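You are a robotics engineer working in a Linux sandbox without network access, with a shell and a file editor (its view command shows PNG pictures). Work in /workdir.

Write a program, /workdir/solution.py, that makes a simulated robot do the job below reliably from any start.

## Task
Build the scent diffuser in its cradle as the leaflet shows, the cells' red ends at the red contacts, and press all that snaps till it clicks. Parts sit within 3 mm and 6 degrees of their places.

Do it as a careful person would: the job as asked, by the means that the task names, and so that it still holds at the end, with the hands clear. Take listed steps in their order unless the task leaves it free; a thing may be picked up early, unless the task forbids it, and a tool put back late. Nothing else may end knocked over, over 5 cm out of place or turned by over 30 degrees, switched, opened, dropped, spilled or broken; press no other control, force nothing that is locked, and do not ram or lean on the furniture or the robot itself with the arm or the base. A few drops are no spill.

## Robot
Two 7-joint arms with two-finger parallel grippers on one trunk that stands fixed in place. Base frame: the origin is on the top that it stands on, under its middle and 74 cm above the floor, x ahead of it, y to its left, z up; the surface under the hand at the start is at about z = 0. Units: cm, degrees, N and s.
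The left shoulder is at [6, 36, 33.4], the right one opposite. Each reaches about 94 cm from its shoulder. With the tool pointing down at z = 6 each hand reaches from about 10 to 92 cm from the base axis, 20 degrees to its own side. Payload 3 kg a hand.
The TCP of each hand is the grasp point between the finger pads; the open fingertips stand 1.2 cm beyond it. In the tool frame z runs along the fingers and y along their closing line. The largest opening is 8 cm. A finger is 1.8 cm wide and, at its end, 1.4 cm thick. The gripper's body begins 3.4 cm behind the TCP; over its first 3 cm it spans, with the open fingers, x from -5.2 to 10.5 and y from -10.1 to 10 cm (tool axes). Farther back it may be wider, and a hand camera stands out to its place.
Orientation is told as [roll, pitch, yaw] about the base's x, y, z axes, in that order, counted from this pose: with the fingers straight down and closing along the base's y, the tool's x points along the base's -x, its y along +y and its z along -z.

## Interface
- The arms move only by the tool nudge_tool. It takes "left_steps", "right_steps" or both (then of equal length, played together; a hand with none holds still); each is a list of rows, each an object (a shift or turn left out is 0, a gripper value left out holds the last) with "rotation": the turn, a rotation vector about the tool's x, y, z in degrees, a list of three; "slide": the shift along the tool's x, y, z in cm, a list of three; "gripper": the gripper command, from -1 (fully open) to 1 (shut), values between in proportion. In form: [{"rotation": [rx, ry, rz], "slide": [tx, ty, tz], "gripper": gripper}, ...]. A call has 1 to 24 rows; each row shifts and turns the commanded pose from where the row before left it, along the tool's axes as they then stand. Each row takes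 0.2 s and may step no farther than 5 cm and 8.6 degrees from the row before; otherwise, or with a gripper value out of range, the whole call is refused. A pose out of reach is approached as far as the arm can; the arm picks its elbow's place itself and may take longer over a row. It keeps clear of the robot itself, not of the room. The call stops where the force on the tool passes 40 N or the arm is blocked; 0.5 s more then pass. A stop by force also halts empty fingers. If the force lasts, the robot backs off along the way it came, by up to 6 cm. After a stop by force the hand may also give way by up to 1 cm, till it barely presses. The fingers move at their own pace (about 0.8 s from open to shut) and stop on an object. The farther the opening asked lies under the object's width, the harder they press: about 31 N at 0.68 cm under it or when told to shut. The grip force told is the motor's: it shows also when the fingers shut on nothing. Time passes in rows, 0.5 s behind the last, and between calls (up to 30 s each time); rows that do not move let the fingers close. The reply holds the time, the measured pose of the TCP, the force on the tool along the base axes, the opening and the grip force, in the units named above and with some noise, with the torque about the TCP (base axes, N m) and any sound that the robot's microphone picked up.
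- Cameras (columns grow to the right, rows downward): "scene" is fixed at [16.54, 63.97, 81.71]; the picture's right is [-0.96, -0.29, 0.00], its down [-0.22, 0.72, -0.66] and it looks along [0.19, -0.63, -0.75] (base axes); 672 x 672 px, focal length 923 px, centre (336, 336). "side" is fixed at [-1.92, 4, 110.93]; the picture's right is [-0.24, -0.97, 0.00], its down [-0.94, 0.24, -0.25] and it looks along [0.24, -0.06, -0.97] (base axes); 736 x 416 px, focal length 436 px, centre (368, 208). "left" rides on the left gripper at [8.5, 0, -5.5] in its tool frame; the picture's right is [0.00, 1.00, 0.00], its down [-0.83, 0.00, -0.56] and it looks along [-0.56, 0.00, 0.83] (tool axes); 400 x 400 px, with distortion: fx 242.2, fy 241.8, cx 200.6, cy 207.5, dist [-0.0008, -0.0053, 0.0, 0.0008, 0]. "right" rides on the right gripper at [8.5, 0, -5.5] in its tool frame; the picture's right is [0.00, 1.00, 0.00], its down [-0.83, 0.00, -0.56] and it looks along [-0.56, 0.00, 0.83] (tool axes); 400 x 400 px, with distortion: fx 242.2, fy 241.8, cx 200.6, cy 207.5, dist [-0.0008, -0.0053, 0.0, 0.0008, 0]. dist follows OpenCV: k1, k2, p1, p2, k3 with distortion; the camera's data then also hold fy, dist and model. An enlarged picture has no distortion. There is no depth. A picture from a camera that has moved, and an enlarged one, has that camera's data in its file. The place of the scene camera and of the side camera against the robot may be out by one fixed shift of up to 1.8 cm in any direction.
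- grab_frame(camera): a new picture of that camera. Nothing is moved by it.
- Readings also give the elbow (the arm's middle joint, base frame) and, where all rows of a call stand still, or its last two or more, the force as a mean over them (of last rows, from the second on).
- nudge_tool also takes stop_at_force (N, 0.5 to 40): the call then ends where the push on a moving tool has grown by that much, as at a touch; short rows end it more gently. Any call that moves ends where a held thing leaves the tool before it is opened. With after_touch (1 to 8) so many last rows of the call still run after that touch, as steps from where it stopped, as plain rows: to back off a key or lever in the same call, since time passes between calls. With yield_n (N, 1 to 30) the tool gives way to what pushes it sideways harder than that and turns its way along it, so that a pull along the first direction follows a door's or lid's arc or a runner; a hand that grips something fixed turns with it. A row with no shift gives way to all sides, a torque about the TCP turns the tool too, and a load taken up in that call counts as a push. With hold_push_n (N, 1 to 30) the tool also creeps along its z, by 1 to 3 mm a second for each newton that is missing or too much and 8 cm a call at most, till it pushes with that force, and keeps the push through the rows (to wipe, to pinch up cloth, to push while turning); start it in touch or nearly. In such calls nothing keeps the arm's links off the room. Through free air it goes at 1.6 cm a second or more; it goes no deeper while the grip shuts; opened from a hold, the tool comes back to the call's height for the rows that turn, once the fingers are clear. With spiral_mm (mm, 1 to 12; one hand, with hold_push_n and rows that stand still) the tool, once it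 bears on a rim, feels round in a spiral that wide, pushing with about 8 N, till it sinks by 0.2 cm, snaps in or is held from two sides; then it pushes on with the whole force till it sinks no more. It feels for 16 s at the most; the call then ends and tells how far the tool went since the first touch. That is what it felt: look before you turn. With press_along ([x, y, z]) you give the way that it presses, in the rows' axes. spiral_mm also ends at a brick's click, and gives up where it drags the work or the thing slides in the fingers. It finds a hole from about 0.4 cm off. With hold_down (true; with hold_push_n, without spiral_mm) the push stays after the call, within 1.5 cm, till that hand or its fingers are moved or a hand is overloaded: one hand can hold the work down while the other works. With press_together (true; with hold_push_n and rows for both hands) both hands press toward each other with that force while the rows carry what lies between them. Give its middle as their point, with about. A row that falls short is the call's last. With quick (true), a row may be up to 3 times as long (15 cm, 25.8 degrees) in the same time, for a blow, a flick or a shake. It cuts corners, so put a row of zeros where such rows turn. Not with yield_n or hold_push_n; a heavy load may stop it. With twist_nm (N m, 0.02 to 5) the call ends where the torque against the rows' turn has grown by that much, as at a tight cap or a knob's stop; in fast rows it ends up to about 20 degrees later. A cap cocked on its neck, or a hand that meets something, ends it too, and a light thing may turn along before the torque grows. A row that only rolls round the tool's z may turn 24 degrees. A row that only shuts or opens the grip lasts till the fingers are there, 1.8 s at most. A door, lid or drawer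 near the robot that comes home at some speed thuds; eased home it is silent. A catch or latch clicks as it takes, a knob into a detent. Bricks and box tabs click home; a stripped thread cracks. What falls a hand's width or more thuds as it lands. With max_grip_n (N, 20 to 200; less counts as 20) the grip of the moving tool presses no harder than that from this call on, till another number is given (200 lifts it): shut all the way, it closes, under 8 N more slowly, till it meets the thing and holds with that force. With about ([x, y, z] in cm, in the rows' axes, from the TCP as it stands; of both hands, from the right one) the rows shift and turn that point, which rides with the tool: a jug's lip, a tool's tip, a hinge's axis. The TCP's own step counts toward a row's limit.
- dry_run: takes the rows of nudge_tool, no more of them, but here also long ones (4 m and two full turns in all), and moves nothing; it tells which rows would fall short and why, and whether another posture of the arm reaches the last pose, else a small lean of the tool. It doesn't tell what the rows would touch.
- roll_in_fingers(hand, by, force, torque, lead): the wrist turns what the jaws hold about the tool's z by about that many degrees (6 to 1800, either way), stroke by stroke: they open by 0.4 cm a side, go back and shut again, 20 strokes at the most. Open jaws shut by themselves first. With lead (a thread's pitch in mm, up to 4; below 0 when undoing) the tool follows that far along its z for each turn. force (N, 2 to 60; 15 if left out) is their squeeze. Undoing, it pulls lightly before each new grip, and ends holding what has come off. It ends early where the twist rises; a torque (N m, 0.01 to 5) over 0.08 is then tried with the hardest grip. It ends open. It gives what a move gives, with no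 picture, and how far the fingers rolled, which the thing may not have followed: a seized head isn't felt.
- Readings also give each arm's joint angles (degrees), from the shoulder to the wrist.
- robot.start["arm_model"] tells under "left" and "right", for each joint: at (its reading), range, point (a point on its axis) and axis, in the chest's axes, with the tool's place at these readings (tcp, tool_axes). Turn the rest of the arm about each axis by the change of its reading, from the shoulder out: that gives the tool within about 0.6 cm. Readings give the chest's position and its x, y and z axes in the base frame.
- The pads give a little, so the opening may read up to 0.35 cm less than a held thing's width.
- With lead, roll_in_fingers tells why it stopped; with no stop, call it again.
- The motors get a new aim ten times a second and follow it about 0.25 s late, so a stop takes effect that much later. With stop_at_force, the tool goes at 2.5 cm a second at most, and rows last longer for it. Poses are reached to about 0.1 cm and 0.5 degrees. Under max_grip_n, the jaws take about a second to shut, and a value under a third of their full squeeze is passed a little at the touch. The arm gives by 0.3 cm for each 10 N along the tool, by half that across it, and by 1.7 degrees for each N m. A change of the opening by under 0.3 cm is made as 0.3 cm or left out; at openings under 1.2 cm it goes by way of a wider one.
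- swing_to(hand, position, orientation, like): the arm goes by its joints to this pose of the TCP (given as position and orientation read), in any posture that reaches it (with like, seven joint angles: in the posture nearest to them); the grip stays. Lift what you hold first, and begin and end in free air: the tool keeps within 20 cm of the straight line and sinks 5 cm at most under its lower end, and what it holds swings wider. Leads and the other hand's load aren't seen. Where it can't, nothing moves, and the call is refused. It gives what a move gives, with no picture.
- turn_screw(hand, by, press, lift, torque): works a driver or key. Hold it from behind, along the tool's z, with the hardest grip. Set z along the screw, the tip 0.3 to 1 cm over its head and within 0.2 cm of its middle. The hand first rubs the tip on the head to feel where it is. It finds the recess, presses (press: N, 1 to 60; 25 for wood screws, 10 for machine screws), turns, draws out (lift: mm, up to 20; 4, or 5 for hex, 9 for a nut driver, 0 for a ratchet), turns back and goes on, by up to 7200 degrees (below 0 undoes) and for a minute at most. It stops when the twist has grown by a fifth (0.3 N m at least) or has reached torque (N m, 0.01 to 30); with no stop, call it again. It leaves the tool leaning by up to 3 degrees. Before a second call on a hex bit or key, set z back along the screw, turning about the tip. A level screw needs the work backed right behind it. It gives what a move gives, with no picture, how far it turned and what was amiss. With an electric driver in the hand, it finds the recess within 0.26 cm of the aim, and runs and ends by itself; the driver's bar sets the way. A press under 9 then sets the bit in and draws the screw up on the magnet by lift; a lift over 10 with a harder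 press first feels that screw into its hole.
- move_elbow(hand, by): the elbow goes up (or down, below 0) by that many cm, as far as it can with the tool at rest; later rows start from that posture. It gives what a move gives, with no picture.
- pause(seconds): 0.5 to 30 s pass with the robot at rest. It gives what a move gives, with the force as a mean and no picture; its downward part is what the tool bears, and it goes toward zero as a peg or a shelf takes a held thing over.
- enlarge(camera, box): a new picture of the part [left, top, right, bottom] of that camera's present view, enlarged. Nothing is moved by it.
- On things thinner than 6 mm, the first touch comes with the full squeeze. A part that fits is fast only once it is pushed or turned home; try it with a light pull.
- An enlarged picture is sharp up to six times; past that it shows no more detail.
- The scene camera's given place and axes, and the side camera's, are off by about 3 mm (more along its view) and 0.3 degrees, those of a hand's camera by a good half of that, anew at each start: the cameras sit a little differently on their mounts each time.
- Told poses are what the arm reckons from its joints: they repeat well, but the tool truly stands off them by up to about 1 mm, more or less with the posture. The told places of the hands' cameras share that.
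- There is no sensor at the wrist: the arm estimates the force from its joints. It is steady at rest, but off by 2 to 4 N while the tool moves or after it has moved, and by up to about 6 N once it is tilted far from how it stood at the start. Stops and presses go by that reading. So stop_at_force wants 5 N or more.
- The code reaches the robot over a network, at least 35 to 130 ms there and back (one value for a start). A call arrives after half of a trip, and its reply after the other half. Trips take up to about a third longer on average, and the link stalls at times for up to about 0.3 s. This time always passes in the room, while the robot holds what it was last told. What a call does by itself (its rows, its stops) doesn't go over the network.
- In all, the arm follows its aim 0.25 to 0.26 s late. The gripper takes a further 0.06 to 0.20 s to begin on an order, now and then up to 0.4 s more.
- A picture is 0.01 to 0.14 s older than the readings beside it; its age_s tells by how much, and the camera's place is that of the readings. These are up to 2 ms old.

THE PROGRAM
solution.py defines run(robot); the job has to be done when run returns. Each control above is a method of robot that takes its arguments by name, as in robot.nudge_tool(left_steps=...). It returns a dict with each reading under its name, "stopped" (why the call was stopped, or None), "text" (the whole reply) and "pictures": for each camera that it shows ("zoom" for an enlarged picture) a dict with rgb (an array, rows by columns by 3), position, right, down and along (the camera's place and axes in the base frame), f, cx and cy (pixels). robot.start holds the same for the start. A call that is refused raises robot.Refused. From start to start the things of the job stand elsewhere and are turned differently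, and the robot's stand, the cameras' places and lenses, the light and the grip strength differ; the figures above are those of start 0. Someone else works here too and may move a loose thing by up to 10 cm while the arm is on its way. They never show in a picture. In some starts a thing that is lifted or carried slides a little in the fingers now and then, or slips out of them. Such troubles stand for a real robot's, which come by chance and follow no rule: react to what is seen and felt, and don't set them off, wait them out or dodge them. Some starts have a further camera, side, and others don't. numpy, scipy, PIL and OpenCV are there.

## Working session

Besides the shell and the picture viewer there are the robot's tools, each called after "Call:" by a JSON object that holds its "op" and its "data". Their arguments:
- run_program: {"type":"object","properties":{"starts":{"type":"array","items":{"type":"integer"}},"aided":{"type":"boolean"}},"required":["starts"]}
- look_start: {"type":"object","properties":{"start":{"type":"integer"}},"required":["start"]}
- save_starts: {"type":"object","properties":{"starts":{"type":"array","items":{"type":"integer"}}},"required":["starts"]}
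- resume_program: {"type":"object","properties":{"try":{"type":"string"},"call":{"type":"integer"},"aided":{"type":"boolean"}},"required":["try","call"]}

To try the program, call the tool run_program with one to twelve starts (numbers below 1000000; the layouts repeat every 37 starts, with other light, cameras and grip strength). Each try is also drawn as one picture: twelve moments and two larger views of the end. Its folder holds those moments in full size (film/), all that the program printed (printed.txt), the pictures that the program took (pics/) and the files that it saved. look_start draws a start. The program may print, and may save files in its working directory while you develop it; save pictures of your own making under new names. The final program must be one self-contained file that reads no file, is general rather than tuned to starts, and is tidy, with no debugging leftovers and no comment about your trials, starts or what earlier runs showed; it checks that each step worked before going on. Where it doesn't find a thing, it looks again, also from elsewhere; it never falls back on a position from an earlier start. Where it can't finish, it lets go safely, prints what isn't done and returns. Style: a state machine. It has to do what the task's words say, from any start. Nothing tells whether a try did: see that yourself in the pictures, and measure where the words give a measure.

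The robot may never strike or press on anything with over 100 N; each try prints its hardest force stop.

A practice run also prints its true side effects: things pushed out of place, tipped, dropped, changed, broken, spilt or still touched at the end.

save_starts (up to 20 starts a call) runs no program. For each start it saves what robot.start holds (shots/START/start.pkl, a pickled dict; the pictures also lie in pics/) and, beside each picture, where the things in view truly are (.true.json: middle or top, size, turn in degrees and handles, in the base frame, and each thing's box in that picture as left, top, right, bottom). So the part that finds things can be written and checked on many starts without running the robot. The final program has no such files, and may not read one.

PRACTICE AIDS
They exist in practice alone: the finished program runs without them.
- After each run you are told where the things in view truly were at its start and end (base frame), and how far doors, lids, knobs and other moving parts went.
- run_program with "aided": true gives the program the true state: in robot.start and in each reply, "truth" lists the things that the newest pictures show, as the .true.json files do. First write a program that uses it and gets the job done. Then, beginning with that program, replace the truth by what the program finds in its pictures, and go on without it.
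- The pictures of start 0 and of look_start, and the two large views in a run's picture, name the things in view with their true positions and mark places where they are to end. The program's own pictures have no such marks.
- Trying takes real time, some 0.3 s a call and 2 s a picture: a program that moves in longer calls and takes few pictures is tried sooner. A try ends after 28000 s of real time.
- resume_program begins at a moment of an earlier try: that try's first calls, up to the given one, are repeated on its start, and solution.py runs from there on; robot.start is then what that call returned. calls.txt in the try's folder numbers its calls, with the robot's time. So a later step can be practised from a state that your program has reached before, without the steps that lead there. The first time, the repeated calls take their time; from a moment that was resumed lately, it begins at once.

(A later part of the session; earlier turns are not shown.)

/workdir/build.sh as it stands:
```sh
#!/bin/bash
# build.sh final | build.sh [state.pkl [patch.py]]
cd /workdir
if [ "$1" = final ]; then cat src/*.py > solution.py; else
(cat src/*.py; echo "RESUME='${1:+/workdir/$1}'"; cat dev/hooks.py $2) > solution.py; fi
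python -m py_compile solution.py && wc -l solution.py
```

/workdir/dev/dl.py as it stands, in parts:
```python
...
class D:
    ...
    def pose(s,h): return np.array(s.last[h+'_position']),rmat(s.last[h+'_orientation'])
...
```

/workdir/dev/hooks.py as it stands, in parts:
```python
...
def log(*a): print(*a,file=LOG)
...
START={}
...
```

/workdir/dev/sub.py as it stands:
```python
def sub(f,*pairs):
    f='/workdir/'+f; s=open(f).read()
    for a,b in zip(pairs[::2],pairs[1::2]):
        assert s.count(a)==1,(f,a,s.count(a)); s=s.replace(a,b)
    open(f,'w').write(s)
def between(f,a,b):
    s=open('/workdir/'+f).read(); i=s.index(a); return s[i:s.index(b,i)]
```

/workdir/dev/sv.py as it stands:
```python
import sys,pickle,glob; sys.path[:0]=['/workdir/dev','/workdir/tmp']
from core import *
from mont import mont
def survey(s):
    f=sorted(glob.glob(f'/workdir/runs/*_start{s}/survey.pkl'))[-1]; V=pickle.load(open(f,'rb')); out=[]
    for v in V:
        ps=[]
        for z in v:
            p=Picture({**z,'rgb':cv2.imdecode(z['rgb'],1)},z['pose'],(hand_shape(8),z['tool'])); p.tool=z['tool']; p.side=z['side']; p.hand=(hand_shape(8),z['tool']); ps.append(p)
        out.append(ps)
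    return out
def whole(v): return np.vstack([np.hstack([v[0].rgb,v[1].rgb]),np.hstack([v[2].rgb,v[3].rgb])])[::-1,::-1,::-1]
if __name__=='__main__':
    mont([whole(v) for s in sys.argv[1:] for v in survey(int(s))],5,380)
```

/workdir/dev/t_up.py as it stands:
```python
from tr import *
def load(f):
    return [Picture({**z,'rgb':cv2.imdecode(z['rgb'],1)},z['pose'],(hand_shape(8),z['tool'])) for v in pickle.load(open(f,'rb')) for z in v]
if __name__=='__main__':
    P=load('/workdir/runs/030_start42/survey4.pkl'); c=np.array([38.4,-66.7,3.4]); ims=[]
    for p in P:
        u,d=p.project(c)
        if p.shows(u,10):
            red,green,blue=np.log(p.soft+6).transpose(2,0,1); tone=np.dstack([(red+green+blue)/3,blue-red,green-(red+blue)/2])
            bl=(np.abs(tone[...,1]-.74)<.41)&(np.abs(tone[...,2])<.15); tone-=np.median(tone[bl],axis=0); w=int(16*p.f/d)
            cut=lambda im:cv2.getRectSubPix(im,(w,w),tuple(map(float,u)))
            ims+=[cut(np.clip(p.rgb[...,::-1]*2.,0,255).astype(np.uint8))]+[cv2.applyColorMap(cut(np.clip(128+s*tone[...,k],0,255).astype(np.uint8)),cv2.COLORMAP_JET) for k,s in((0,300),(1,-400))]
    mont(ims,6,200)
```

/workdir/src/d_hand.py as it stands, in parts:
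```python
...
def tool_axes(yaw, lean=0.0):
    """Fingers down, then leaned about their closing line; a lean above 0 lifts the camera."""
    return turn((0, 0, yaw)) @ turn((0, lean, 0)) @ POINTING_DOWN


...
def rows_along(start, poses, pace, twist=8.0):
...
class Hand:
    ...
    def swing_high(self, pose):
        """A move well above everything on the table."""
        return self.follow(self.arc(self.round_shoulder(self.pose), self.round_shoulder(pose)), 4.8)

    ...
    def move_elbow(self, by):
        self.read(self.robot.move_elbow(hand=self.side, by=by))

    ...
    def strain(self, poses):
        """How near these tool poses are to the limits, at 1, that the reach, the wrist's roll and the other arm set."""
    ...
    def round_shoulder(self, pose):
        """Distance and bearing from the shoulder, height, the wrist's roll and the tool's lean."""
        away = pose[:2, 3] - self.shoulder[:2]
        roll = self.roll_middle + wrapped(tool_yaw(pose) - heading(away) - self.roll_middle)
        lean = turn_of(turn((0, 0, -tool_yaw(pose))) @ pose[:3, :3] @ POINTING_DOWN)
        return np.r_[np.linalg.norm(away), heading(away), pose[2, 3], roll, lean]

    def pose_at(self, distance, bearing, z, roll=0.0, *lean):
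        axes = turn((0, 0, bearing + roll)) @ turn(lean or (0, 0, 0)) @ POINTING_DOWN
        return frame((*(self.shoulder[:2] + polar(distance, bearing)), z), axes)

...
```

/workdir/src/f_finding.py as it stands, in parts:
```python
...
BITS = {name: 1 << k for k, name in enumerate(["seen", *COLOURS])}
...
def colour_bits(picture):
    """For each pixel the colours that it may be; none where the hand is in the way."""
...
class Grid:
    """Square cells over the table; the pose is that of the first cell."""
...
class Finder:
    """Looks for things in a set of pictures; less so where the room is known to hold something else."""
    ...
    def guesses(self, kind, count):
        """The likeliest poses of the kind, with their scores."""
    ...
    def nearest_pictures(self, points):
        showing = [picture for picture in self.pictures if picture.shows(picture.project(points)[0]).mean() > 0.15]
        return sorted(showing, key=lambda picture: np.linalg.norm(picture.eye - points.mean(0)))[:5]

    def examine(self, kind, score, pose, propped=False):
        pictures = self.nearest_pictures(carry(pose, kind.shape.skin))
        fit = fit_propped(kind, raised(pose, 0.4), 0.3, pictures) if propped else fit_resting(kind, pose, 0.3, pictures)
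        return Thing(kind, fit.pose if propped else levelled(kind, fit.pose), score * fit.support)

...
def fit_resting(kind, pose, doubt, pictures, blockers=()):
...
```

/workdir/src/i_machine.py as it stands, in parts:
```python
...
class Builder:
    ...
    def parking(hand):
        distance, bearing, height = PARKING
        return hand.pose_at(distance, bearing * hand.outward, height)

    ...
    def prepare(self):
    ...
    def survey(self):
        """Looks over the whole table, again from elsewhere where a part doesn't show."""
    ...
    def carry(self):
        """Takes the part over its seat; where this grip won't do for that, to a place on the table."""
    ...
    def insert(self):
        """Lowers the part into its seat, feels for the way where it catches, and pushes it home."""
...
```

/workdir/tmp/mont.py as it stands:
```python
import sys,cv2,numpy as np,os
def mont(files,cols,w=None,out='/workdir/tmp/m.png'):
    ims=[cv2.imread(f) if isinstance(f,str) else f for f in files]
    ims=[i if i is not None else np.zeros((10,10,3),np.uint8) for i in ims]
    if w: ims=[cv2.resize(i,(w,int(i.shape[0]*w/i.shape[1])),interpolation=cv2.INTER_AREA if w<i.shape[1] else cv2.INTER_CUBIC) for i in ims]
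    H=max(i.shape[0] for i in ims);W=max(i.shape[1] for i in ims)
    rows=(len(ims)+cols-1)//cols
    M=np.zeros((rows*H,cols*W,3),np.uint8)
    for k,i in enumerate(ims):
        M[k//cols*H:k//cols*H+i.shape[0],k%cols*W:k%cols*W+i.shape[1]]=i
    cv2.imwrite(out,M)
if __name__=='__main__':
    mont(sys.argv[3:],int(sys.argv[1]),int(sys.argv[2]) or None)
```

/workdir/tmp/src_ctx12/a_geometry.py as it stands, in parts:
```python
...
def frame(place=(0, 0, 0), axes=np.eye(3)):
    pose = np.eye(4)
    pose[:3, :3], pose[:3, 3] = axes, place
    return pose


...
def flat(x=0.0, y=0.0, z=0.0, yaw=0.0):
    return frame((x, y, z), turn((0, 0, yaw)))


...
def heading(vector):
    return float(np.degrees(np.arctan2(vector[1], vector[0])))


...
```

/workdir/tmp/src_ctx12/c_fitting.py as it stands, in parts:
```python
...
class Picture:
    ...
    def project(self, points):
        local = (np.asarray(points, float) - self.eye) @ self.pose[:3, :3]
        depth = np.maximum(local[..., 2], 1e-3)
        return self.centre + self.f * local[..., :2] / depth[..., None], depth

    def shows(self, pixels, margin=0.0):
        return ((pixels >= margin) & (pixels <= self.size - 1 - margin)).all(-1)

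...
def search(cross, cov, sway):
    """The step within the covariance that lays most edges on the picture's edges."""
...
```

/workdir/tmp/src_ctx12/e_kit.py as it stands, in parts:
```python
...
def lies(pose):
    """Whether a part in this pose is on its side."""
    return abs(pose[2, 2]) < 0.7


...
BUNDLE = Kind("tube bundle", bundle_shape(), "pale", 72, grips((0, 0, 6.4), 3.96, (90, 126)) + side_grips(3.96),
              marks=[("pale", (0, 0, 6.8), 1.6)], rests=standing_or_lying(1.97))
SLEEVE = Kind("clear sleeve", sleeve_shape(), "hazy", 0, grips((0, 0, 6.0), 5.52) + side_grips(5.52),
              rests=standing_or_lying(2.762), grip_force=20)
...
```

View /workdir/runs/046_start131/film.png

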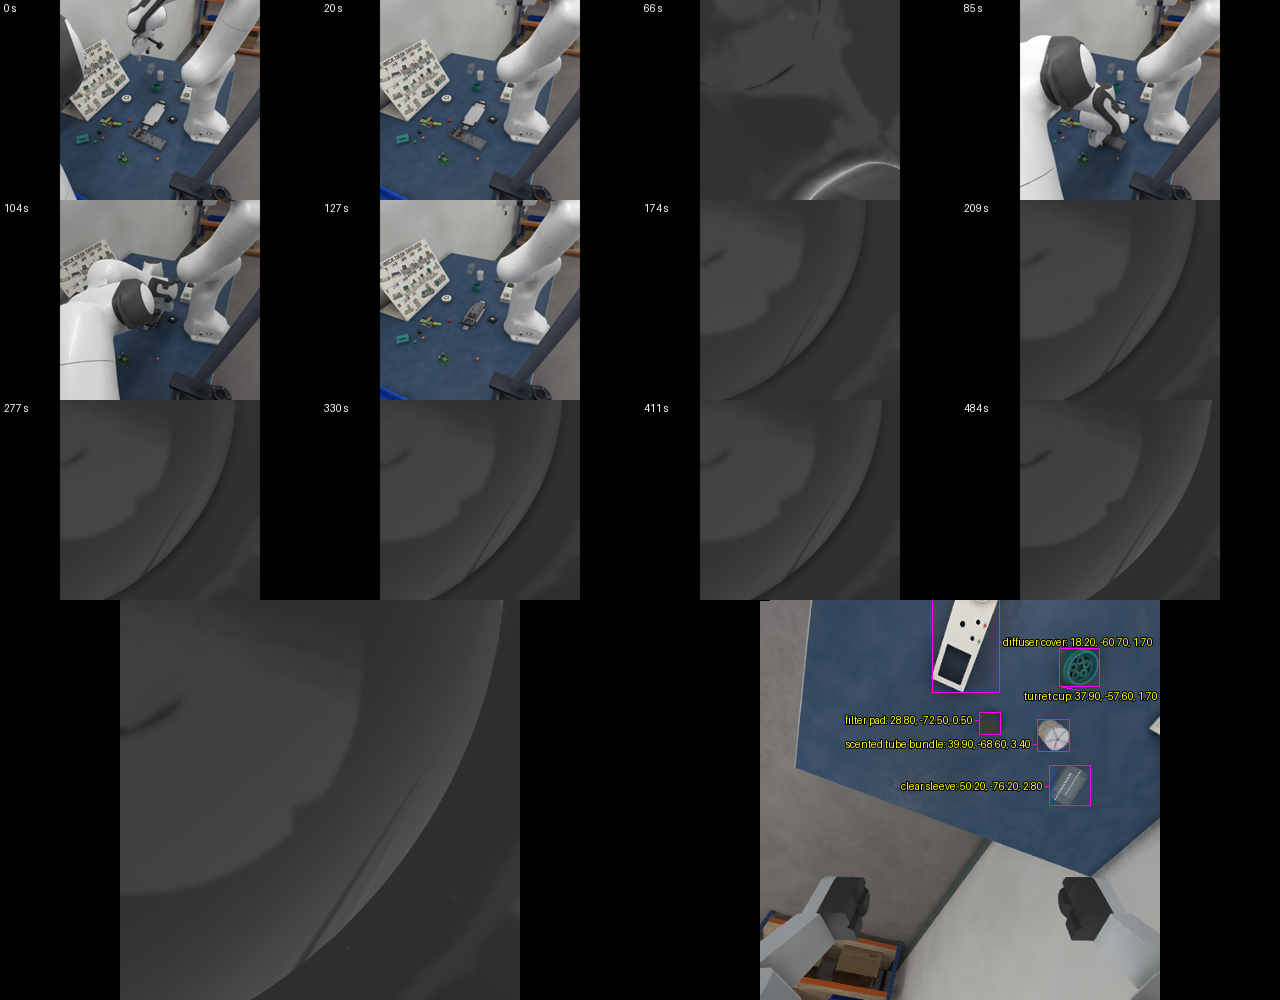

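```bash
cd /workdir && grep -n "found" runs/046_start112/log.txt | head -8 | cut -c1-420; sed -n '/== step 14 /,$p' runs/046_start112/log.txt | grep -v "dry\|TRUE" | cut -c1-200 | head -24; echo; grep -n "found" runs/046_start135/log.txt | sed -n '1,8p' | cut -c1-420;  sed -n '/== step 15 /,$p' runs/046_start135/log.txt | grep -v "dry\|TRUE" | cut -c1-200 | head -12; ls runs/046_start135/*.jpg | sed -n '104,110p'
```

```text
4:  found 19/19 in 46s hatch(60,-15)0.56 retainer(44,-47)0.50 cap(45,-13)0.45 retainer(32,-34)0.45 cap(44,-84)0.43 cap(18,-48)0.40 cradle(30,-46)0.38 knob(39,-52)0.36 sleeve(31,-68)0.35 pad(45,-70)0.34 rack(49,-31)0.32 cell(34,-25)0.32 cell(46,-37)0.30 cover(12,-64)0.29 fan(38,-41)0.29 cup(49,-53)0.27 chassis(18,-15)0.25 board(50,-23)0.18 bundle(37,57)0.17
209:  found 3/3 in 13s cap(44,-84)0.43 sleeve(31,-68)0.35 bundle(37,57)0.12
219:  found 3/3 in 14s cap(44,-84)0.43 sleeve(31,-68)0.37 bundle(30,-82)0.12
223:  found 3/3 in 13s cap(44,-84)0.42 sleeve(31,-68)0.36 bundle(75,-97)0.07
224:  found 3/3 in 16s cap(44,-84)0.43 sleeve(31,-68)0.39 bundle(37,57)0.08
230:  found 3/3 in 13s cap(44,-84)0.42 sleeve(31,-68)0.36 bundle(75,-93)0.07
231:  found 3/3 in 17s cap(44,-84)0.44 sleeve(31,-68)0.39 bundle(75,-94)0.07
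233:  found 3/3 in 13s cap(44,-84)0.42 sleeve(31,-68)0.36 bundle(75,-93)0.06
== step 14 tube bundle call 950 t 933 real 1311
  plan bundle left cost 0.3 at [36.59 53.37  1.97] yaw 89 lean 0 final False call 950
    095_bundle_approach_at s0.27 n656 p4 d[-0.02 -0.04  0.01  0.03 -0.    1.43] #0 of [0.27 0.27]
  !! approach: the tube bundle is not where it was call 961 t 943 (array([36.59, 53.38,  8.23]), 8.0, [-56.8, 3.2, 25.5, 164.3, -6.1, 12.8, 63.5])
  found 3/3 in 13s cap(44,-84)0.43 sleeve(31,-68)0.35 bundle(37,57)0.12
  plan bundle left cost 0.4 at [36.57 60.48  1.97] yaw -270 lean 20 final False call 1010
    096_bundle_approach_at s0.38 n348 p4 d[-0.1  -0.45  0.03 -0.02 -0.   -0.05] #1 of [0.31 0.38]
  plan bundle left cost 0.4 at [36.47 58.43  2.  ] yaw -90 lean 0 final False call 1018
    097_bundle_approach_at s0.38 n384 p4 d[ 0.04  0.87 -0.01  0.   -0.   -0.02] #1 of [0.27 0.38]
  plan bundle left cost 0.4 at [36.51 60.9   1.96] yaw -270 lean 20 final False call 1025
    098_bundle_approach_at s0.34 n401 p4 d[-0.05 -0.06  0.02  0.   -0.   -0.03] #0 of [0.34 0.34]
  plan bundle left cost 0.3 at [36.46 59.24  1.99] yaw -90 lean 0 final False call 1032
    099_bundle_approach_at s0.30 n504 p4 d[ 0.07 -0.11 -0.01  0.01  0.01 -0.  ] #0 of [0.3  0.31]
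  !! approach: the tube bundle is not where it was call 1039 t 1039 (array([36.47, 59.2 ,  8.25]), 8.0, [-66.2, 7.1, 26.1, 158.6, -11.4, 15.4, -119.2])
  found 3/3 in 14s cap(44,-84)0.43 sleeve(31,-68)0.37 bundle(30,-82)0.12
  plan bundle right cost 0.1 at [ 30.08 -81.51   6.59] yaw -3 lean 15 final True call 1089
    100_bundle_approach_at s0.13 n685 p4 d[-0.59 -0.08 -0.01 -0.   -0.01 -4.85] #0 of [0.13 0.15]
  !! approach: the tube bundle is not where it was call 1096 t 1104 (array([ 30.11, -81.48,  11.04]), 8.0, [-36.2, 20.8, -22.8, 128.2, -6.8, 41.4, -49.8])
  found 3/3 in 13s cap(44,-84)0.42 sleeve(31,-68)0.36 bundle(75,-97)0.07
  found 3/3 in 16s cap(44,-84)0.43 sleeve(31,-68)0.39 bundle(37,57)0.08
  plan bundle left cost 0.7 at [36.58 53.51  1.97] yaw -90 lean 20 final False call 1199
    101_bundle_approach_at s0.33 n400 p4 d[-0.05  0.27 -0.01  0.02  0.    0.03] #0 of [0.33 0.35]
  plan bundle left cost 0.6 at [36.52 55.38  1.96] yaw -90 lean 20 final False call 1207
    102_bundle_approach_at s0.29 n425 p4 d[ 0.    0.03  0.03  0.02 -0.   -0.08] #0 of [0.29 0.29]

4:  found 19/19 in 48s hatch(40,39)0.55 retainer(21,-1)0.48 retainer(23,12)0.48 cap(54,-6)0.46 cap(31,19)0.45 cap(38,-14)0.42 cover(15,-10)0.39 cradle(30,4)0.35 cell(41,10)0.34 cell(40,19)0.33 sleeve(42,-7)0.32 bundle(41,-23)0.31 rack(49,19)0.31 fan(30,31)0.30 knob(42,24)0.29 pad(57,-24)0.25 chassis(11,23)0.20 cup(29,-40)0.20 board(24,46)0.19
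20:  found 17/17 in 44s hatch(40,39)0.57 retainer(21,-1)0.46 cap(54,-6)0.46 retainer(23,12)0.44 cap(31,19)0.43 cap(38,-14)0.40 cover(15,-10)0.37 cell(40,19)0.35 cell(41,10)0.33 fan(30,31)0.32 bundle(41,-22)0.31 knob(42,24)0.29 pad(57,-24)0.24 chassis(49,-41)0.21 board(24,46)0.20 cup(29,-40)0.19 sleeve(55,-16)0.14
191:  found 5/5 in 20s cap(38,-14)0.42 bundle(41,-22)0.31 pad(51,-28)0.28 cup(29,-40)0.20 sleeve(55,-16)0.14
232:  found 2/2 in 5s cap(38,-14)0.43 sleeve(54,-13)0.07
233:  found 2/2 in 5s cap(38,-14)0.37 sleeve(55,-16)0.05
237:  found 2/2 in 4s cap(38,-14)0.42 sleeve(53,-14)0.06
238:  found 2/2 in 5s cap(38,-14)0.37 sleeve(53,-14)0.04
248:  found 2/2 in 6s cap(38,-14)0.43 sleeve(52,-11)0.05
== step 15 clear sleeve call 1139 t 1142 real 1755
  plan sleeve left cost 7.2 at [ 54.65 -14.35   2.76] yaw -112 lean 46 final False call 1139
    104_sleeve_approach_at s0.13 n483 p4 d[ 0.6   0.05  0.02 -0.04 -0.   -0.42] #0 of [0.13 0.14]
  !! approach: the clear sleeve is not where it was call 1153 t 1165 (array([ 54.66, -14.3 ,   9.76]), 7.97, [43.7, 66.4, 24.6, 54.1, -56.7, 97.8, -40.4])
  found 2/2 in 5s cap(38,-14)0.43 sleeve(54,-13)0.07
  found 2/2 in 5s cap(38,-14)0.37 sleeve(55,-16)0.05
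  plan sleeve right cost 0.7 at [ 54.86 -12.49   2.76] yaw 89 lean 15 final False call 1258
    105_sleeve_approach_at s0.18 n527 p4 d[ 0.25 -0.05  0.02 -0.03 -0.    2.18] #0 of [0.18 0.17]
  !! approach: the clear sleeve is not where it was call 1266 t 1268 (array([ 54.78, -12.51,   9.75]), 7.97, [8.6, 21.2, 13.4, 134.5, -44.3, 14.6, -26.5])
  found 2/2 in 4s cap(38,-14)0.42 sleeve(53,-14)0.06
  found 2/2 in 5s cap(38,-14)0.37 sleeve(53,-14)0.04
  plan cap right cost 0.2 at [ 37.69 -14.49   2.  ] yaw -231 lean 0 final True call 1369
runs/046_start135/f104_sleeve_approach_at.jpg
runs/046_start135/f105_sleeve_approach_at.jpg
runs/046_start135/f106_cap_approach_at.jpg
runs/046_start135/f107_cap_carry_held.jpg
runs/046_start135/f108_cap_try_on_held.jpg
runs/046_start135/f109_cap_try_on_at.jpg
runs/046_start135/f110_cap_recover_held.jpg
```

```bash
cd /workdir && python tmp/mont.py 2 560 runs/046_start135/f104_sleeve_approach_at.jpg runs/046_start135/f105_sleeve_approach_at.jpg runs/046_start112/f100_bundle_approach_at.jpg runs/046_start112/f096_bundle_approach_at.jpg; cat src/b_shapes.py | sed -n '/def bundle_shape/,/def vent_cap/p'
```

```text
def bundle_shape():
    shape = Shape(0.1).arc(2.07, 3.78).arc(2.07, 4.09)
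    shape.cones += [(0, 0, 1.8, 0.6, 1.8, 5.87), (0, 0, 1.95, 5.87, 1.95, 6.8), (0, 0, 1.95, 6.8, 0, 6.8)]
    for b in SIDES:
        fivefold(shape, [(0.309, b * 0.167), (1.597, b * 1.104)], 6.8)
        fivefold(shape, [(0.41, b * 0.135), (1.52, b * 0.943)], 6.8)
        fivefold(shape, [(1.859, 0), (1.824, b * 0.45), (1.71, b * 0.85)], 6.8)
        fivefold(shape, [(1.9, 0), (1.86, b * 0.45), (1.75, b * 0.85)], 0.86)
        for z in (5.87, 6.8):
            fivefold(shape, [(1.966, 0), (1.922, b * 0.5), (1.806, b * 0.95)], z)
    return shape


def toppled_bundle_shape():
    """On its side the bundle also shows its flanks, its wicks and where the filling ends."""
    shape = bundle_shape()
    shape.flanks += [(0, 0, 2.0, 0.86, 2.0, 5.87), (0, 0, 2.05, 5.87, 2.05, 6.8)]
    for k in range(5):
        shape.post(0.115, (0.16, 0.7), polar(1.13, 72 * k)).arc(1.83, 1.25, start=72 * k - 28, end=72 * k + 28)
    return shape


class Clear(Shape):
    def hides(self, points, eye, swell=0.0):
        return np.zeros(len(points), bool)


def sleeve_shape():
    return Clear(0.15).lathe([(2.762, 0), (2.762, 6.8)]).arc(2.56, 0).arc(2.56, 6.8)


def vent_cap_shape():
```

View /workdir/tmp/m.png

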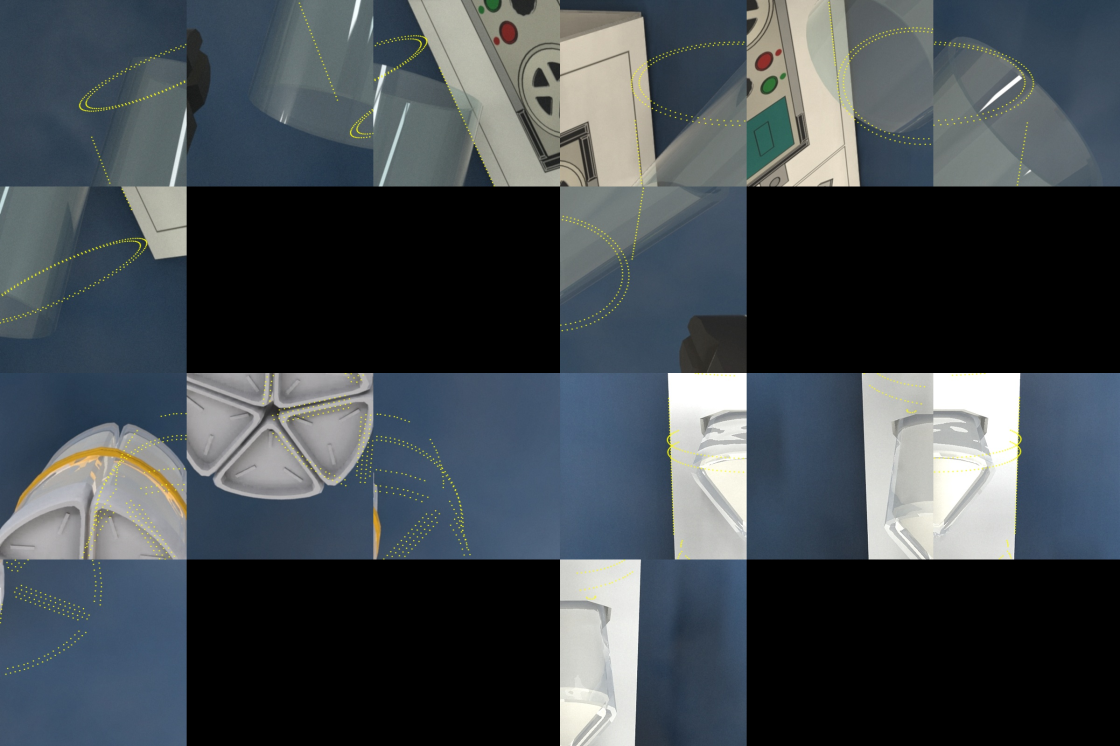

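```bash
cd /workdir/dev && cat tr.py | head -30; cat > t_112.py <<'EOF'
from t_up import *
ims=[]
for run,f,c in[('046_start112','survey.pkl',(29.8,-83.6,3.4)),('046_start112','survey4.pkl',(29.8,-83.6,3.4)),('046_start135','survey4.pkl',(54.3,-12.4,2.7))]:
    P=load(f'/workdir/runs/{run}/{f}'); n=0
    for p in P:
        u,d=p.project(np.array(c))
        if p.shows(u,10) and n<6:
            w=int(30*p.f/d); ims.append(cv2.getRectSubPix(np.clip(p.rgb[...,::-1]*1.3,0,255).astype(np.uint8),(w,w),tuple(map(float,u)))); n+=1
    ims+=[0*ims[0]]*(6-n); print(run,n)
mont(ims,6,200)
EOF
python t_112.py
```

```text
from sv import *
NAME={'diffuser chassis':'chassis','small fan':'fan','fan retainer':'retainer','circuit board':'board','battery cell':'cell','diffuser cover':'cover','battery hatch':'hatch','red key cap':'red cap','green key cap':'green cap','speed knob':'knob','filter pad':'filter','turret cup':'cup','scented tube bundle':'bundle','clear sleeve':'sleeve','vent cap':'vent cap'}
ALL=pickle.load(open('/workdir/tmp/allt.pkl','rb'))
def truth(s): return [(NAME[t['name']],t) for t in ALL[s%37] if t['name'] in NAME]
STARTS=sorted({int(f.split('_start')[1].split('/')[0]) for f in glob.glob('/workdir/runs/*/survey.pkl')}-{0,1})

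KN={'chassis':CHASSIS,'fan':FAN,'retainer':RETAINER,'board':BOARD,'cell':CELL,'cover':COVER,'hatch':HATCH,'red cap':RED_CAP,'green cap':GREEN_CAP,'knob':KNOB,'filter':FILTER,'cup':CUP,'bundle':BUNDLE,'sleeve':SLEEVE,'vent cap':VENT_CAP}
046_start112 3
046_start112 4
046_start135 6
```

View /workdir/tmp/m.png

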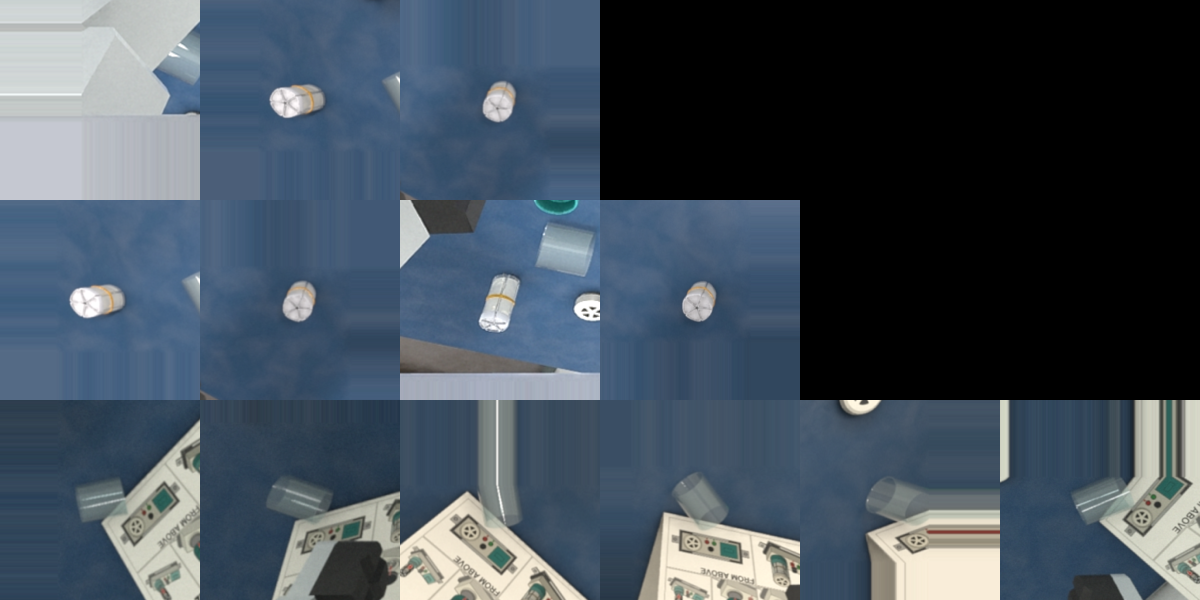

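```bash
cd /workdir/dev && cat > t_112.py <<'EOF'
from t_up import *
P=load('/workdir/runs/046_start112/survey.pkl'); c=np.array([29.8,-83.6,6.8]); ims=[]
for p in P:
    u,d=p.project(c)
    if p.shows(u,10):
        red,green,blue=np.log(p.soft+6).transpose(2,0,1); tone=np.dstack([(red+green+blue)/3,blue-red,green-(red+blue)/2])
        bl=(np.abs(tone[...,1]-.74)<.41)&(np.abs(tone[...,2])<.15); m=np.median(tone[bl],axis=0); tone-=m
        print(bl.mean().round(2),m.round(2),np.median(cv2.getRectSubPix(tone.astype(np.float32),(15,15),tuple(map(float,u))).reshape(-1,3),axis=0).round(2),p.eye.round(0))
        b=colour_bits(p); im=p.rgb[...,::-1].copy(); ims+=[im,np.dstack([(b&BITS['table'])>0,(b&BITS['pale'])>0,(b&BITS['seen'])==0]).astype(np.uint8)*255]
mont(ims,6,200)
F=Finder(P,Grid(flat(-10,-105),(95,195),.25))
for s,p in F.guesses(BUNDLE,6):
    t=F.examine(BUNDLE,s,p); print(round(s,2),p[:3,3].round(1),lies(p),round(t.rating/s,2),t.pose[:3,3].round(1))
T=flat(29.8,-83.6,0,64); print([round(fit_resting(BUNDLE,T,.3,F.nearest_pictures(carry(T,BUNDLE.shape.skin))).support,2)])
P=load('/workdir/runs/046_start135/survey4.pkl')
F=Finder(P,Grid(flat(-10,-105),(95,195),.25))
for s,p in F.guesses(SLEEVE,6):
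    t=F.examine(SLEEVE,s,p); print(round(s,2),carry(p,(0,0,3.4)).round(1),round(heading(p[:3,2])),lies(p),round(t.rating/s,2),t.pose[:3,3].round(1))
T=flat(54.3,-12.4,0,143)@SLEEVE.rests[1]; print([round(fit_resting(SLEEVE,T@flat(),.3,F.nearest_pictures(carry(T,SLEEVE.shape.skin))).support,2)])
EOF
python t_112.py
```

```text
0.78 [4.36 0.48 0.01] [ 0.79 -0.5  -0.02] [ 36. -47.  55.]
0.38 [4.32 0.54 0.02] [ 0.73 -0.55 -0.03] [ 24. -62.  55.]
0.52 [ 29.  -89.1   2. ] True 0.21 [ 30.1 -80.8   2. ]
0.48 [ 29.8 -82.2   0. ] False 0.33 [ 29.8 -83.4   0. ]
0.48 [ 29.8 -84.2   0. ] False 0.33 [ 29.8 -83.5   0. ]
0.46 [ 75.8 -92.5   0. ] False 0.13 [ 75.4 -92.6   0. ]
0.45 [ 75.8 -99.2   0. ] False 0.13 [ 76.  -99.1   0. ]
0.45 [ 31.2 -69.1   2. ] True 0.35 [ 31.7 -68.7   2. ]
0.44 [ 75.8 -97.5   0. ] False 0.15 [ 76.2 -97.4   0. ]
0.44 [ 76.  -91.2   0. ] False 0.14 [ 75.4 -91.    0. ]
0.41 [35.8 47.6  2. ] True 0.41 [36.7 56.8  2. ]
0.34 [36.7 49.9  2. ] True 0.41 [36.5 56.8  2. ]
0.34 [ 40.1 -69.    2. ] True 0.22 [ 34.6 -68.7   2. ]
0.31 [36.7 69.4  2. ] True 0.4 [36.6 67.6  2. ]
[0.33]
0.56 [ 54.2 -12.8   2.8] 93 True 0.21 [ 54.8 -15.9   2.8]
0.45 [ 52.8 -14.5   2.8] 144 True 0.15 [ 55.9 -16.7   2.8]
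0.38 [ 54.  -10.5   2.8] 82 True 0.16 [ 53.7 -13.8   2.8]
0.32 [ 52.  -12.2   2.8] 103 True 0.19 [ 53.2 -15.3   2.8]
0.29 [ 54.5 -16.    2.8] 103 True 0.17 [ 55.1 -18.7   2.8]
0.27 [ 51.2 -11.5   3.4] 0 False 0.12 [ 51.1 -11.3   0. ]
0.27 [50.2 -9.8  3.4] 0 False 0.1 [ 50.5 -10.1   0. ]
0.26 [ 50.  -12.8   3.4] 0 False 0.11 [ 49.9 -12.6   0. ]
0.26 [ 52.  -13.5   3.4] 0 False 0.14 [ 52.  -13.3   0. ]
0.26 [ 52.2 -10.    3.4] 0 False 0.12 [ 52.6 -10.    0. ]
0.25 [ 50.5 -14.2   2.8] 21 True 0.11 [ 47.6 -15.4   2.8]
0.25 [ 53.  -15.    3.4] 0 False 0.17 [ 53.  -14.4   0. ]
[0.19]
```

View /workdir/tmp/m.png

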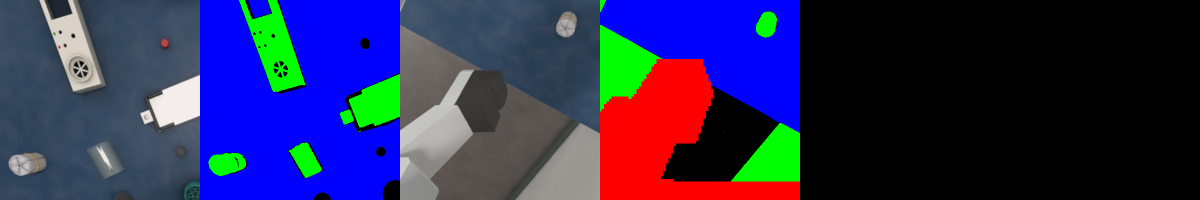

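```bash
cd /workdir && cat > dev/p_self.py <<'EOF'
import re
def patch(b):
    G['state']='probe'; b.prepare(); L,R=b.hands; rob=L.robot._r
    def first(h,poses,skip):
        rows=rows_along(h.pose,poses,400,170); t=rob.dry_run(**{h.side+'_steps':rows})['text']
        if 'fall short' not in t: return None,'',t
        m=re.search(r'row (\d+): the arm would ([^;]*)',t); return int(m[1])-1-skip,m[2],t
    def code(w): return 'o' if 'other' in w else 'b' if 'body' in w else 'r' if 'reach' in w else 'j' if 'joint' in w or 'limit' in w else 's' if 'self' in w else '?'
    whys=set()
    L.swing_high(L.pose_at(48,-50,40))
    for name,place in[('A',(38,-65,44)),('B',(35,0,70)),('C',(35,25,70)),('D',(35,-25,70)),('E',(38,-100,44))]:
        R.swing_high(R.pose_at(place[0],R.round_shoulder(R.pose)[1],max(place[2],R.pose[2,3]))); R.swing_high(R.pose_at(place[0],place[1],R.pose[2,3])); R.swing_high(R.pose_at(*place)); L.move_elbow(30)
        log(name,R.pose[:3,3],R.reply['right_joint angles'],R.reply['right_elbow'],L.reply['left_joint angles'])
        for y in(-24,-36,-44,-52):
            out=[]
            for z in(3,10,18):
                row=[]
                for yaw in(-180,-120,-60,0,):
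                    lead=[frame((40,-10,z),tool_axes((yaw-50)/2)),frame((38,y,z),tool_axes(yaw))]; xs=np.arange(36,9,-2)
                    k,w,t=first(L,lead+[frame((x,y,z),tool_axes(yaw)) for x in xs],2); whys.add(w)
                    row.append('<10' if k is None else ('>38' if k<0 else f'{xs[k]+2}')+code(w))
                out.append(f'z{z}: '+' '.join(row))
            log('  y',y,' | '.join(out))
    L.swing_high(b.parking(L)); R.swing_high(R.pose_at(38,0,44)); R.move_elbow(30)
    for lean in(0,8,15,22,30):
        out=[]
        for z in(2,6,13):
            ds=np.arange(34,7,-1.5); k,w,t=first(R,[R.pose_at(40,0,z,0,0,lean,0)]+[R.pose_at(d,0,z,0,0,lean,0) for d in ds],1); whys.add(w)
            model=next(d for d in ds if R.strain(R.pose_at(d,0,z,0,0,lean,0))>1 or d==ds[-1])
            other=[d for d in ds[k:] if 'another posture of the arm reaches' in first(R,[R.pose_at(40,0,z,0,0,lean,0),R.pose_at(d,0,z,0,0,lean,0)],1)[2]] if k is not None else []
            out.append(f'z{z}: first fail {None if k is None else ds[k]}{code(w)} model {model} other posture to {min(other,default=None)}')
        log('lean',lean,' | '.join(out))
    log(whys); log(t); log(START['arm_model']['right'])
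    return b.finish
EOF
./build.sh "" dev/p_self.py
```

```text
2344 solution.py
```

Call:
{"op": "run_program", "data": {"starts": [153], "aided": true}}

```text
start 153: the program crashed; ended at 17 s after 39 calls; force stops 0; side effects: none; picture: runs/047_start153/film.png
truly, at the start (base frame, cm): diffuser chassis middle [29.9, -11.2, 1.6], turned -90.0 degrees; small fan middle [39.1, 4.3, 0.5], turned 174.0 degrees; circuit board middle [39.9, -10.7, 1.4], turned -95.0 degrees; filter pad middle [28.7, -55.0, 0.5], turned 47.0 degrees; scented tube bundle middle [39.7, -69.8, 3.4], turned 110.0 degrees; fan retainer middle [57.3, -7.9, 0.5], turned -89.0 degrees; fan retainer middle [37.2, -25.4, 0.5], turned 41.0 degrees; battery cell middle [44.0, -18.3, 0.7], turned 65.0 degrees; battery cell middle [43.9, -36.2, 0.7], turned -100.0 degrees; diffuser cover middle [22.9, -68.6, 1.7], turned -166.0 degrees; battery hatch middle [12.4, -19.8, 0.8], turned 135.0 degrees; speed knob middle [36.6, -16.8, 0.8], turned -24.0 degrees; green key cap middle [37.0, -43.2, 0.6], turned 32.0 degrees; red key cap middle [44.6, -41.4, 0.6], turned -82.0 degrees; turret cup middle [15.8, -53.8, 1.7], turned 76.0 degrees; clear sleeve middle [42.7, -58.0, 2.8], turned -90.0 degrees
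truly, at the end (base frame, cm): diffuser chassis middle [29.9, -11.2, 1.6], turned -90.0 degrees; small fan middle [39.1, 4.3, 0.5], turned 174.0 degrees; circuit board middle [39.9, -10.7, 1.4], turned -95.0 degrees; filter pad middle [28.7, -55.0, 0.5], turned 47.0 degrees; scented tube bundle middle [39.7, -69.8, 3.4], turned 110.0 degrees; fan retainer middle [57.3, -7.9, 0.5], turned -89.0 degrees; fan retainer middle [37.2, -25.4, 0.5], turned 41.0 degrees; battery cell middle [44.0, -18.3, 0.7], turned 65.0 degrees; battery cell middle [43.9, -36.2, 0.7], turned -100.0 degrees; diffuser cover middle [22.9, -68.6, 1.7], turned -166.0 degrees; battery hatch middle [12.4, -19.8, 0.8], turned 135.0 degrees; speed knob middle [36.6, -16.8, 0.8], turned -24.0 degrees; green key cap middle [37.0, -43.2, 0.6], turned 32.0 degrees; red key cap middle [44.6, -41.4, 0.6], turned -82.0 degrees; turret cup middle [15.8, -53.8, 1.7], turned 76.0 degrees; clear sleeve middle [42.7, -58.0, 2.8], turned -90.0 degrees
Traceback (most recent call last):
  File "solution.py", line 2293, in run
    if 'patch' in globals(): state=patch(b) or state
                                   ~~~~~^^^
  File "solution.py", line 2330, in patch
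    k,w,t=first(L,lead+[frame((x,y,z),tool_axes(yaw)) for x in xs],2); whys.add(w)
          ~~~~~^^^^^^^^^^^^^^^^^^^^^^^^^^^^^^^^^^^^^^^^^^^^^^^^^^^^^^
  File "solution.py", line 2317, in first
    m=re.search(r'row (\d+): the arm would ([^;]*)',t); return int(m[1])-1-skip,m[2],t
                                                                   ~^^^
TypeError: 'NoneType' object is not subscriptable
```

```bash
cd /workdir && ./build.sh >/dev/null; cut -c1-900 runs/047_start153/log.txt
```

```text
    001_chassis_probe_calibrate s0.88 n182 p2 d[-0.15 -0.04  0.23  0.16 -0.07 -0.2 ]
    002_chassis_probe_calibrate s0.88 n182 p2 d[-0.07 -0.07 -0.    0.24 -0.01 -0.04]
A [ 22.01 -70.46  44.01] [-50.6, -33.4, -11.6, 134.3, -5.9, 78.6, 5.8] [-1.99, -28.8, 64.21] [9.5, -17.6, 36.6, 123.5, 10.7, 71.5, -8.5]
  y -24 z3: 20o 18o 24b 20o | z10: 22o 22o 24b 22o | z18: 22o 22o 26o 22o
  y -36 z3: 22o 26b 26o 28b | z10: 32o 32o 34o 34o | z18: 32o 30o 34o 34o
```

```bash
cd /workdir && python - <<'EOF'
import sys; sys.path.insert(0,'dev')
from sub import sub
sub('dev/p_self.py',"m=re.search(r'row (\\d+): the arm would ([^;]*)',t); return int(m[1])-1-skip,m[2],t","m=re.search(r'row (\\d+): ([^;]*)',t)\n        if not m: log(t); return 0,'?',t\n        return int(m[1])-1-skip,m[2],t")
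EOF
./build.sh "" dev/p_self.py
```

```text
2346 solution.py
```

Call:
{"op": "run_program", "data": {"starts": [153], "aided": true}}

```text
start 153: the program ran to its end; ended at 85 s after 406 calls; force stops 0; side effects: none; picture: runs/048_start153/film.png
truly, at the start (base frame, cm): diffuser chassis middle [29.9, -11.2, 1.6], turned -90.0 degrees; small fan middle [39.1, 4.3, 0.5], turned 174.0 degrees; circuit board middle [39.9, -10.7, 1.4], turned -95.0 degrees; filter pad middle [28.7, -55.0, 0.5], turned 47.0 degrees; scented tube bundle middle [39.7, -69.8, 3.4], turned 110.0 degrees; fan retainer middle [57.3, -7.9, 0.5], turned -89.0 degrees; fan retainer middle [37.2, -25.4, 0.5], turned 41.0 degrees; battery cell middle [44.0, -18.3, 0.7], turned 65.0 degrees; battery cell middle [43.9, -36.2, 0.7], turned -100.0 degrees; diffuser cover middle [22.9, -68.6, 1.7], turned -166.0 degrees; battery hatch middle [12.4, -19.8, 0.8], turned 135.0 degrees; speed knob middle [36.6, -16.8, 0.8], turned -24.0 degrees; green key cap middle [37.0, -43.2, 0.6], turned 32.0 degrees; red key cap middle [44.6, -41.4, 0.6], turned -82.0 degrees; turret cup middle [15.8, -53.8, 1.7], turned 76.0 degrees; clear sleeve middle [42.7, -58.0, 2.8], turned -90.0 degrees
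truly, at the end (base frame, cm): diffuser chassis middle [29.9, -11.2, 1.6], turned -90.0 degrees; small fan middle [39.1, 4.3, 0.5], turned 174.0 degrees; circuit board middle [39.9, -10.7, 1.4], turned -95.0 degrees; filter pad middle [28.7, -55.0, 0.5], turned 47.0 degrees; scented tube bundle middle [39.7, -69.8, 3.4], turned 110.0 degrees; fan retainer middle [57.3, -7.9, 0.5], turned -89.0 degrees; fan retainer middle [37.2, -25.4, 0.5], turned 41.0 degrees; battery cell middle [44.0, -18.3, 0.7], turned 65.0 degrees; battery cell middle [43.9, -36.2, 0.7], turned -100.0 degrees; diffuser cover middle [22.9, -68.6, 1.7], turned -166.0 degrees; battery hatch middle [12.4, -19.8, 0.8], turned 135.0 degrees; speed knob middle [36.6, -16.8, 0.8], turned -24.0 degrees; green key cap middle [37.0, -43.2, 0.6], turned 32.0 degrees; red key cap middle [44.6, -41.4, 0.6], turned -82.0 degrees; turret cup middle [15.8, -53.8, 1.7], turned 76.0 degrees; clear sleeve middle [42.7, -58.0, 2.8], turned -90.0 degrees
Not done: chassis, fan, fan retainer, fan retainer, circuit board, cell, cell, cover, battery hatch, red key cap, green key cap, speed knob, filter pad, turret cup, tube bundle, clear sleeve, vent cap
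```

```bash
cd /workdir && ./build.sh >/dev/null; cut -c1-1500 runs/048_start153/log.txt
```

```text
    001_chassis_probe_calibrate s0.88 n182 p2 d[-0.15 -0.04  0.23  0.16 -0.07 -0.2 ]
    002_chassis_probe_calibrate s0.88 n182 p2 d[-0.07 -0.07 -0.    0.24 -0.01 -0.04]
A [ 22.12 -70.44  44.03] [-50.4, -33.2, -11.3, 134.1, -6.6, 78.9, 6.4] [-1.9, -28.91, 64.3] [9.5, -17.5, 36.6, 123.5, 10.7, 71.4, -8.5]
  y -24 z3: 20o 18o 24b 20o | z10: 22o 22o 24b 22o | z18: 22o 22o 26o 22o
  y -36 z3: 22o 26b 26o 28b | z10: 32o 32o 34o 34o | z18: 32o 30o 34o 34o
  y -44 z3: >38? >38? >38? >38? | z10: >38? >38? >38? >38? | z18: >38? >38? >38? >38?
  y -52 z3: >38? >38? >38? >38? | z10: >38? >38? >38? >38? | z18: >38? >38? >38? >38?
B [ 40.97 -36.06  70.02] [-26.6, -23.7, 16.1, 84.8, 7.6, 117.5, -7.9] [2.2, -31.51, 65.51] [37.5, -14.1, 11.5, 123.7, 2.7, 70.6, -2.0]
  y -24 z3: 20b 18o 24b 18o | z10: 20o 20o 24b 20o | z18: 20o 20o 24o 20o
  y -36 z3: 22b 26o 26b 30o | z10: 28o 30o 30o 30o | z18: 30o 30o 30o 32o
  y -44 z3: >38? >38? >38? >38? | z10: >38? >38? >38? >38? | z18: >38? >38? >38? >38?
  y -52 z3: >38? >38? >38? >38? | z10: >38? >38? >38? >38? | z18: >38? >38? >38? >38?
C [ 37.8  -21.26  70.02] [-16.2, -25.5, 24.5, 84.2, 11.7, 118.8, -13.0] [0.4, -30.81, 65.19] [37.5, -14.1, 11.6, 123.7, 2.7, 70.6, -2.1]
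  y -24 z3: 20b 18b 24b 18b | z10: 20o 20o 24b 20o | z18: 20o 20o 22o 20o
  y -36 z3: 24o 26b 26o 28b | z10: 28o 28o 28o 28o | z18: 28o 28o 28o 28o
  y -44 z3: >38? >38? >38? >38? | z10: >38? >38? >38? >38? | z18: >38? >38? >38? >38?
  y -52 z3: >38? >38? >38? >38? | z10: >38? >38? >38? >38? | z18: >38? >38? >38? >38?
D [ 37.78 -50.75  70.  ] [-33.2, -22.1, 5.1, 84.8, 2.4, 117.1, -2.5] [2.81, -32.98, 65.8] [37.5, -14.1, 11.6, 123.7, 2.7, 70.6, -2.1]
  y -24 z3: 20b 18o 24b 18o | z10: 22o 22o 24b 22o | z18: 22o 22o 24o 22o
  y -36 z3: 22b 28o 26b 30o | z10: 30o 30o 30o 32o | z18: 30o 30o 32o 32o
  y -44 z3: >38? >38? >38? >38? | z10: >38? >38? >38? >38? | z18: >38? >38? >38? >38?
  y -52 z3: >38? >38? >38? >38? | z10: >38? >38? >38? >38? | z18: >38? >38? >38? >38?
E [ -0.56 -73.49  43.95] [-65.8, -37.3, -26.2, 134.0, -16.0, 80.4, 15.6] [-2.8, -25.39, 63.03] [37.5, -14.1, 11.6, 123.7, 2.7, 70.6, -2.1]
  y -24 z3: 20b 18o 24b 18o | z10: 22o 22o 24b 22o | z18: 24o 22o 26o 22o
  y -36 z3: 22o 26b 26b 28b | z10: 32o 34o 34o 34o | z18: 34o 34o 34o 36o
  y -44 z3: >38? >38? >38? >38? | z10: >38? >38? >38? >38? | z18: >38? >38? >38? >38?
  y -52 z3: >38? >38? >38? >38? | z10: >38? >38? >38? >38? | z18: >38? >38? >38? >38?
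lean 0 z2: first fail 20.5b model 25.0 other posture to None | z6: first fail 22.0j model 26.5 other posture to 22.0 | z13: first fail 25.0j model 28.0 other posture to 17.5
lean 8 z2: first fail 19.0b model 22.0 other posture to None | z6: first fail 20.5j model 25.0 other posture to 20.5 | z13: first fail 23.5b model 25.0 other posture to 16.0
lean 15 z2: first fail 17.5b model 20.5 other posture to None | z6: first fail 19.0j model 22.0 other posture to 19.0 | z13: first fail 20.5b model 22.0 other posture to None
lean 22 z2: first fail 16.0b model 17.5 other posture to None | z6: first fail 16.0b model 19.0 other posture to None | z13: first fail 17.5b model 19.0 other posture to None
lean 30 z2: first fail 16.0b model 14.5 other posture to None | z6: first fail 14.5b model 16.0 other posture to None | z13: first fail 14.5b model 16.0 other posture to None
{'the arm is stretched', 'joint 4 at its end (1 is at the shoulder)', "the arm would meet the robot's body", 'the arm would meet the other arm'}
right hand would fall short: row 15, 16, 17, 18, 19 (row 15: the arm would meet the robot's body; short by 1.5 cm and 0.0 degrees; no clear posture reaches the last pose from here)
{'at': [-24.93, -34.32, 1.47, 155.53, 0.99, 58.74, -24.22], 'range': [[-164.0, 164.0], [-99.0, 99.0], [-164.0, 164.0], [6.0, 174.0], [-164.0, 164.0], [-33.0, 179.0], [-209.0, 119.0]], 'point': [[6.0, -36.0, 0.0], [6.0, -36.0, 0.0], [-10.16, -28.49, 26.1], [-3.89, -31.17, 30.75], [30.01, -46.27, 17.9], [30.01, -46.27, 17.9], [38.05, -49.88, 7.21]], 'axis': [[0.0, 0.0, 1.0], [0.4215, 0.9068, 0.0], [-0.5113, 0.2376, 0.8259], [0.4021, 0.9155, -0.0144], [0.78, -0.3508, -0.5183], [0.4104, 0.9119, 0.0003], [0.0008, 0.0, -1.0]], 'slides': [False, False, False, False, False, False, False], 'tcp': [38.06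, -49.88, -2.79], 'tool_axes': [[-1.0, 0.0001, -0.0008], [0.0001, 1.0, 0.0], [0.0008, 0.0, -1.0]]}
== step 0 chassis call 33 t 72 real 175
END todo 17 call 33 t 72 real 175
cpu 1.836610393 MB 111
```

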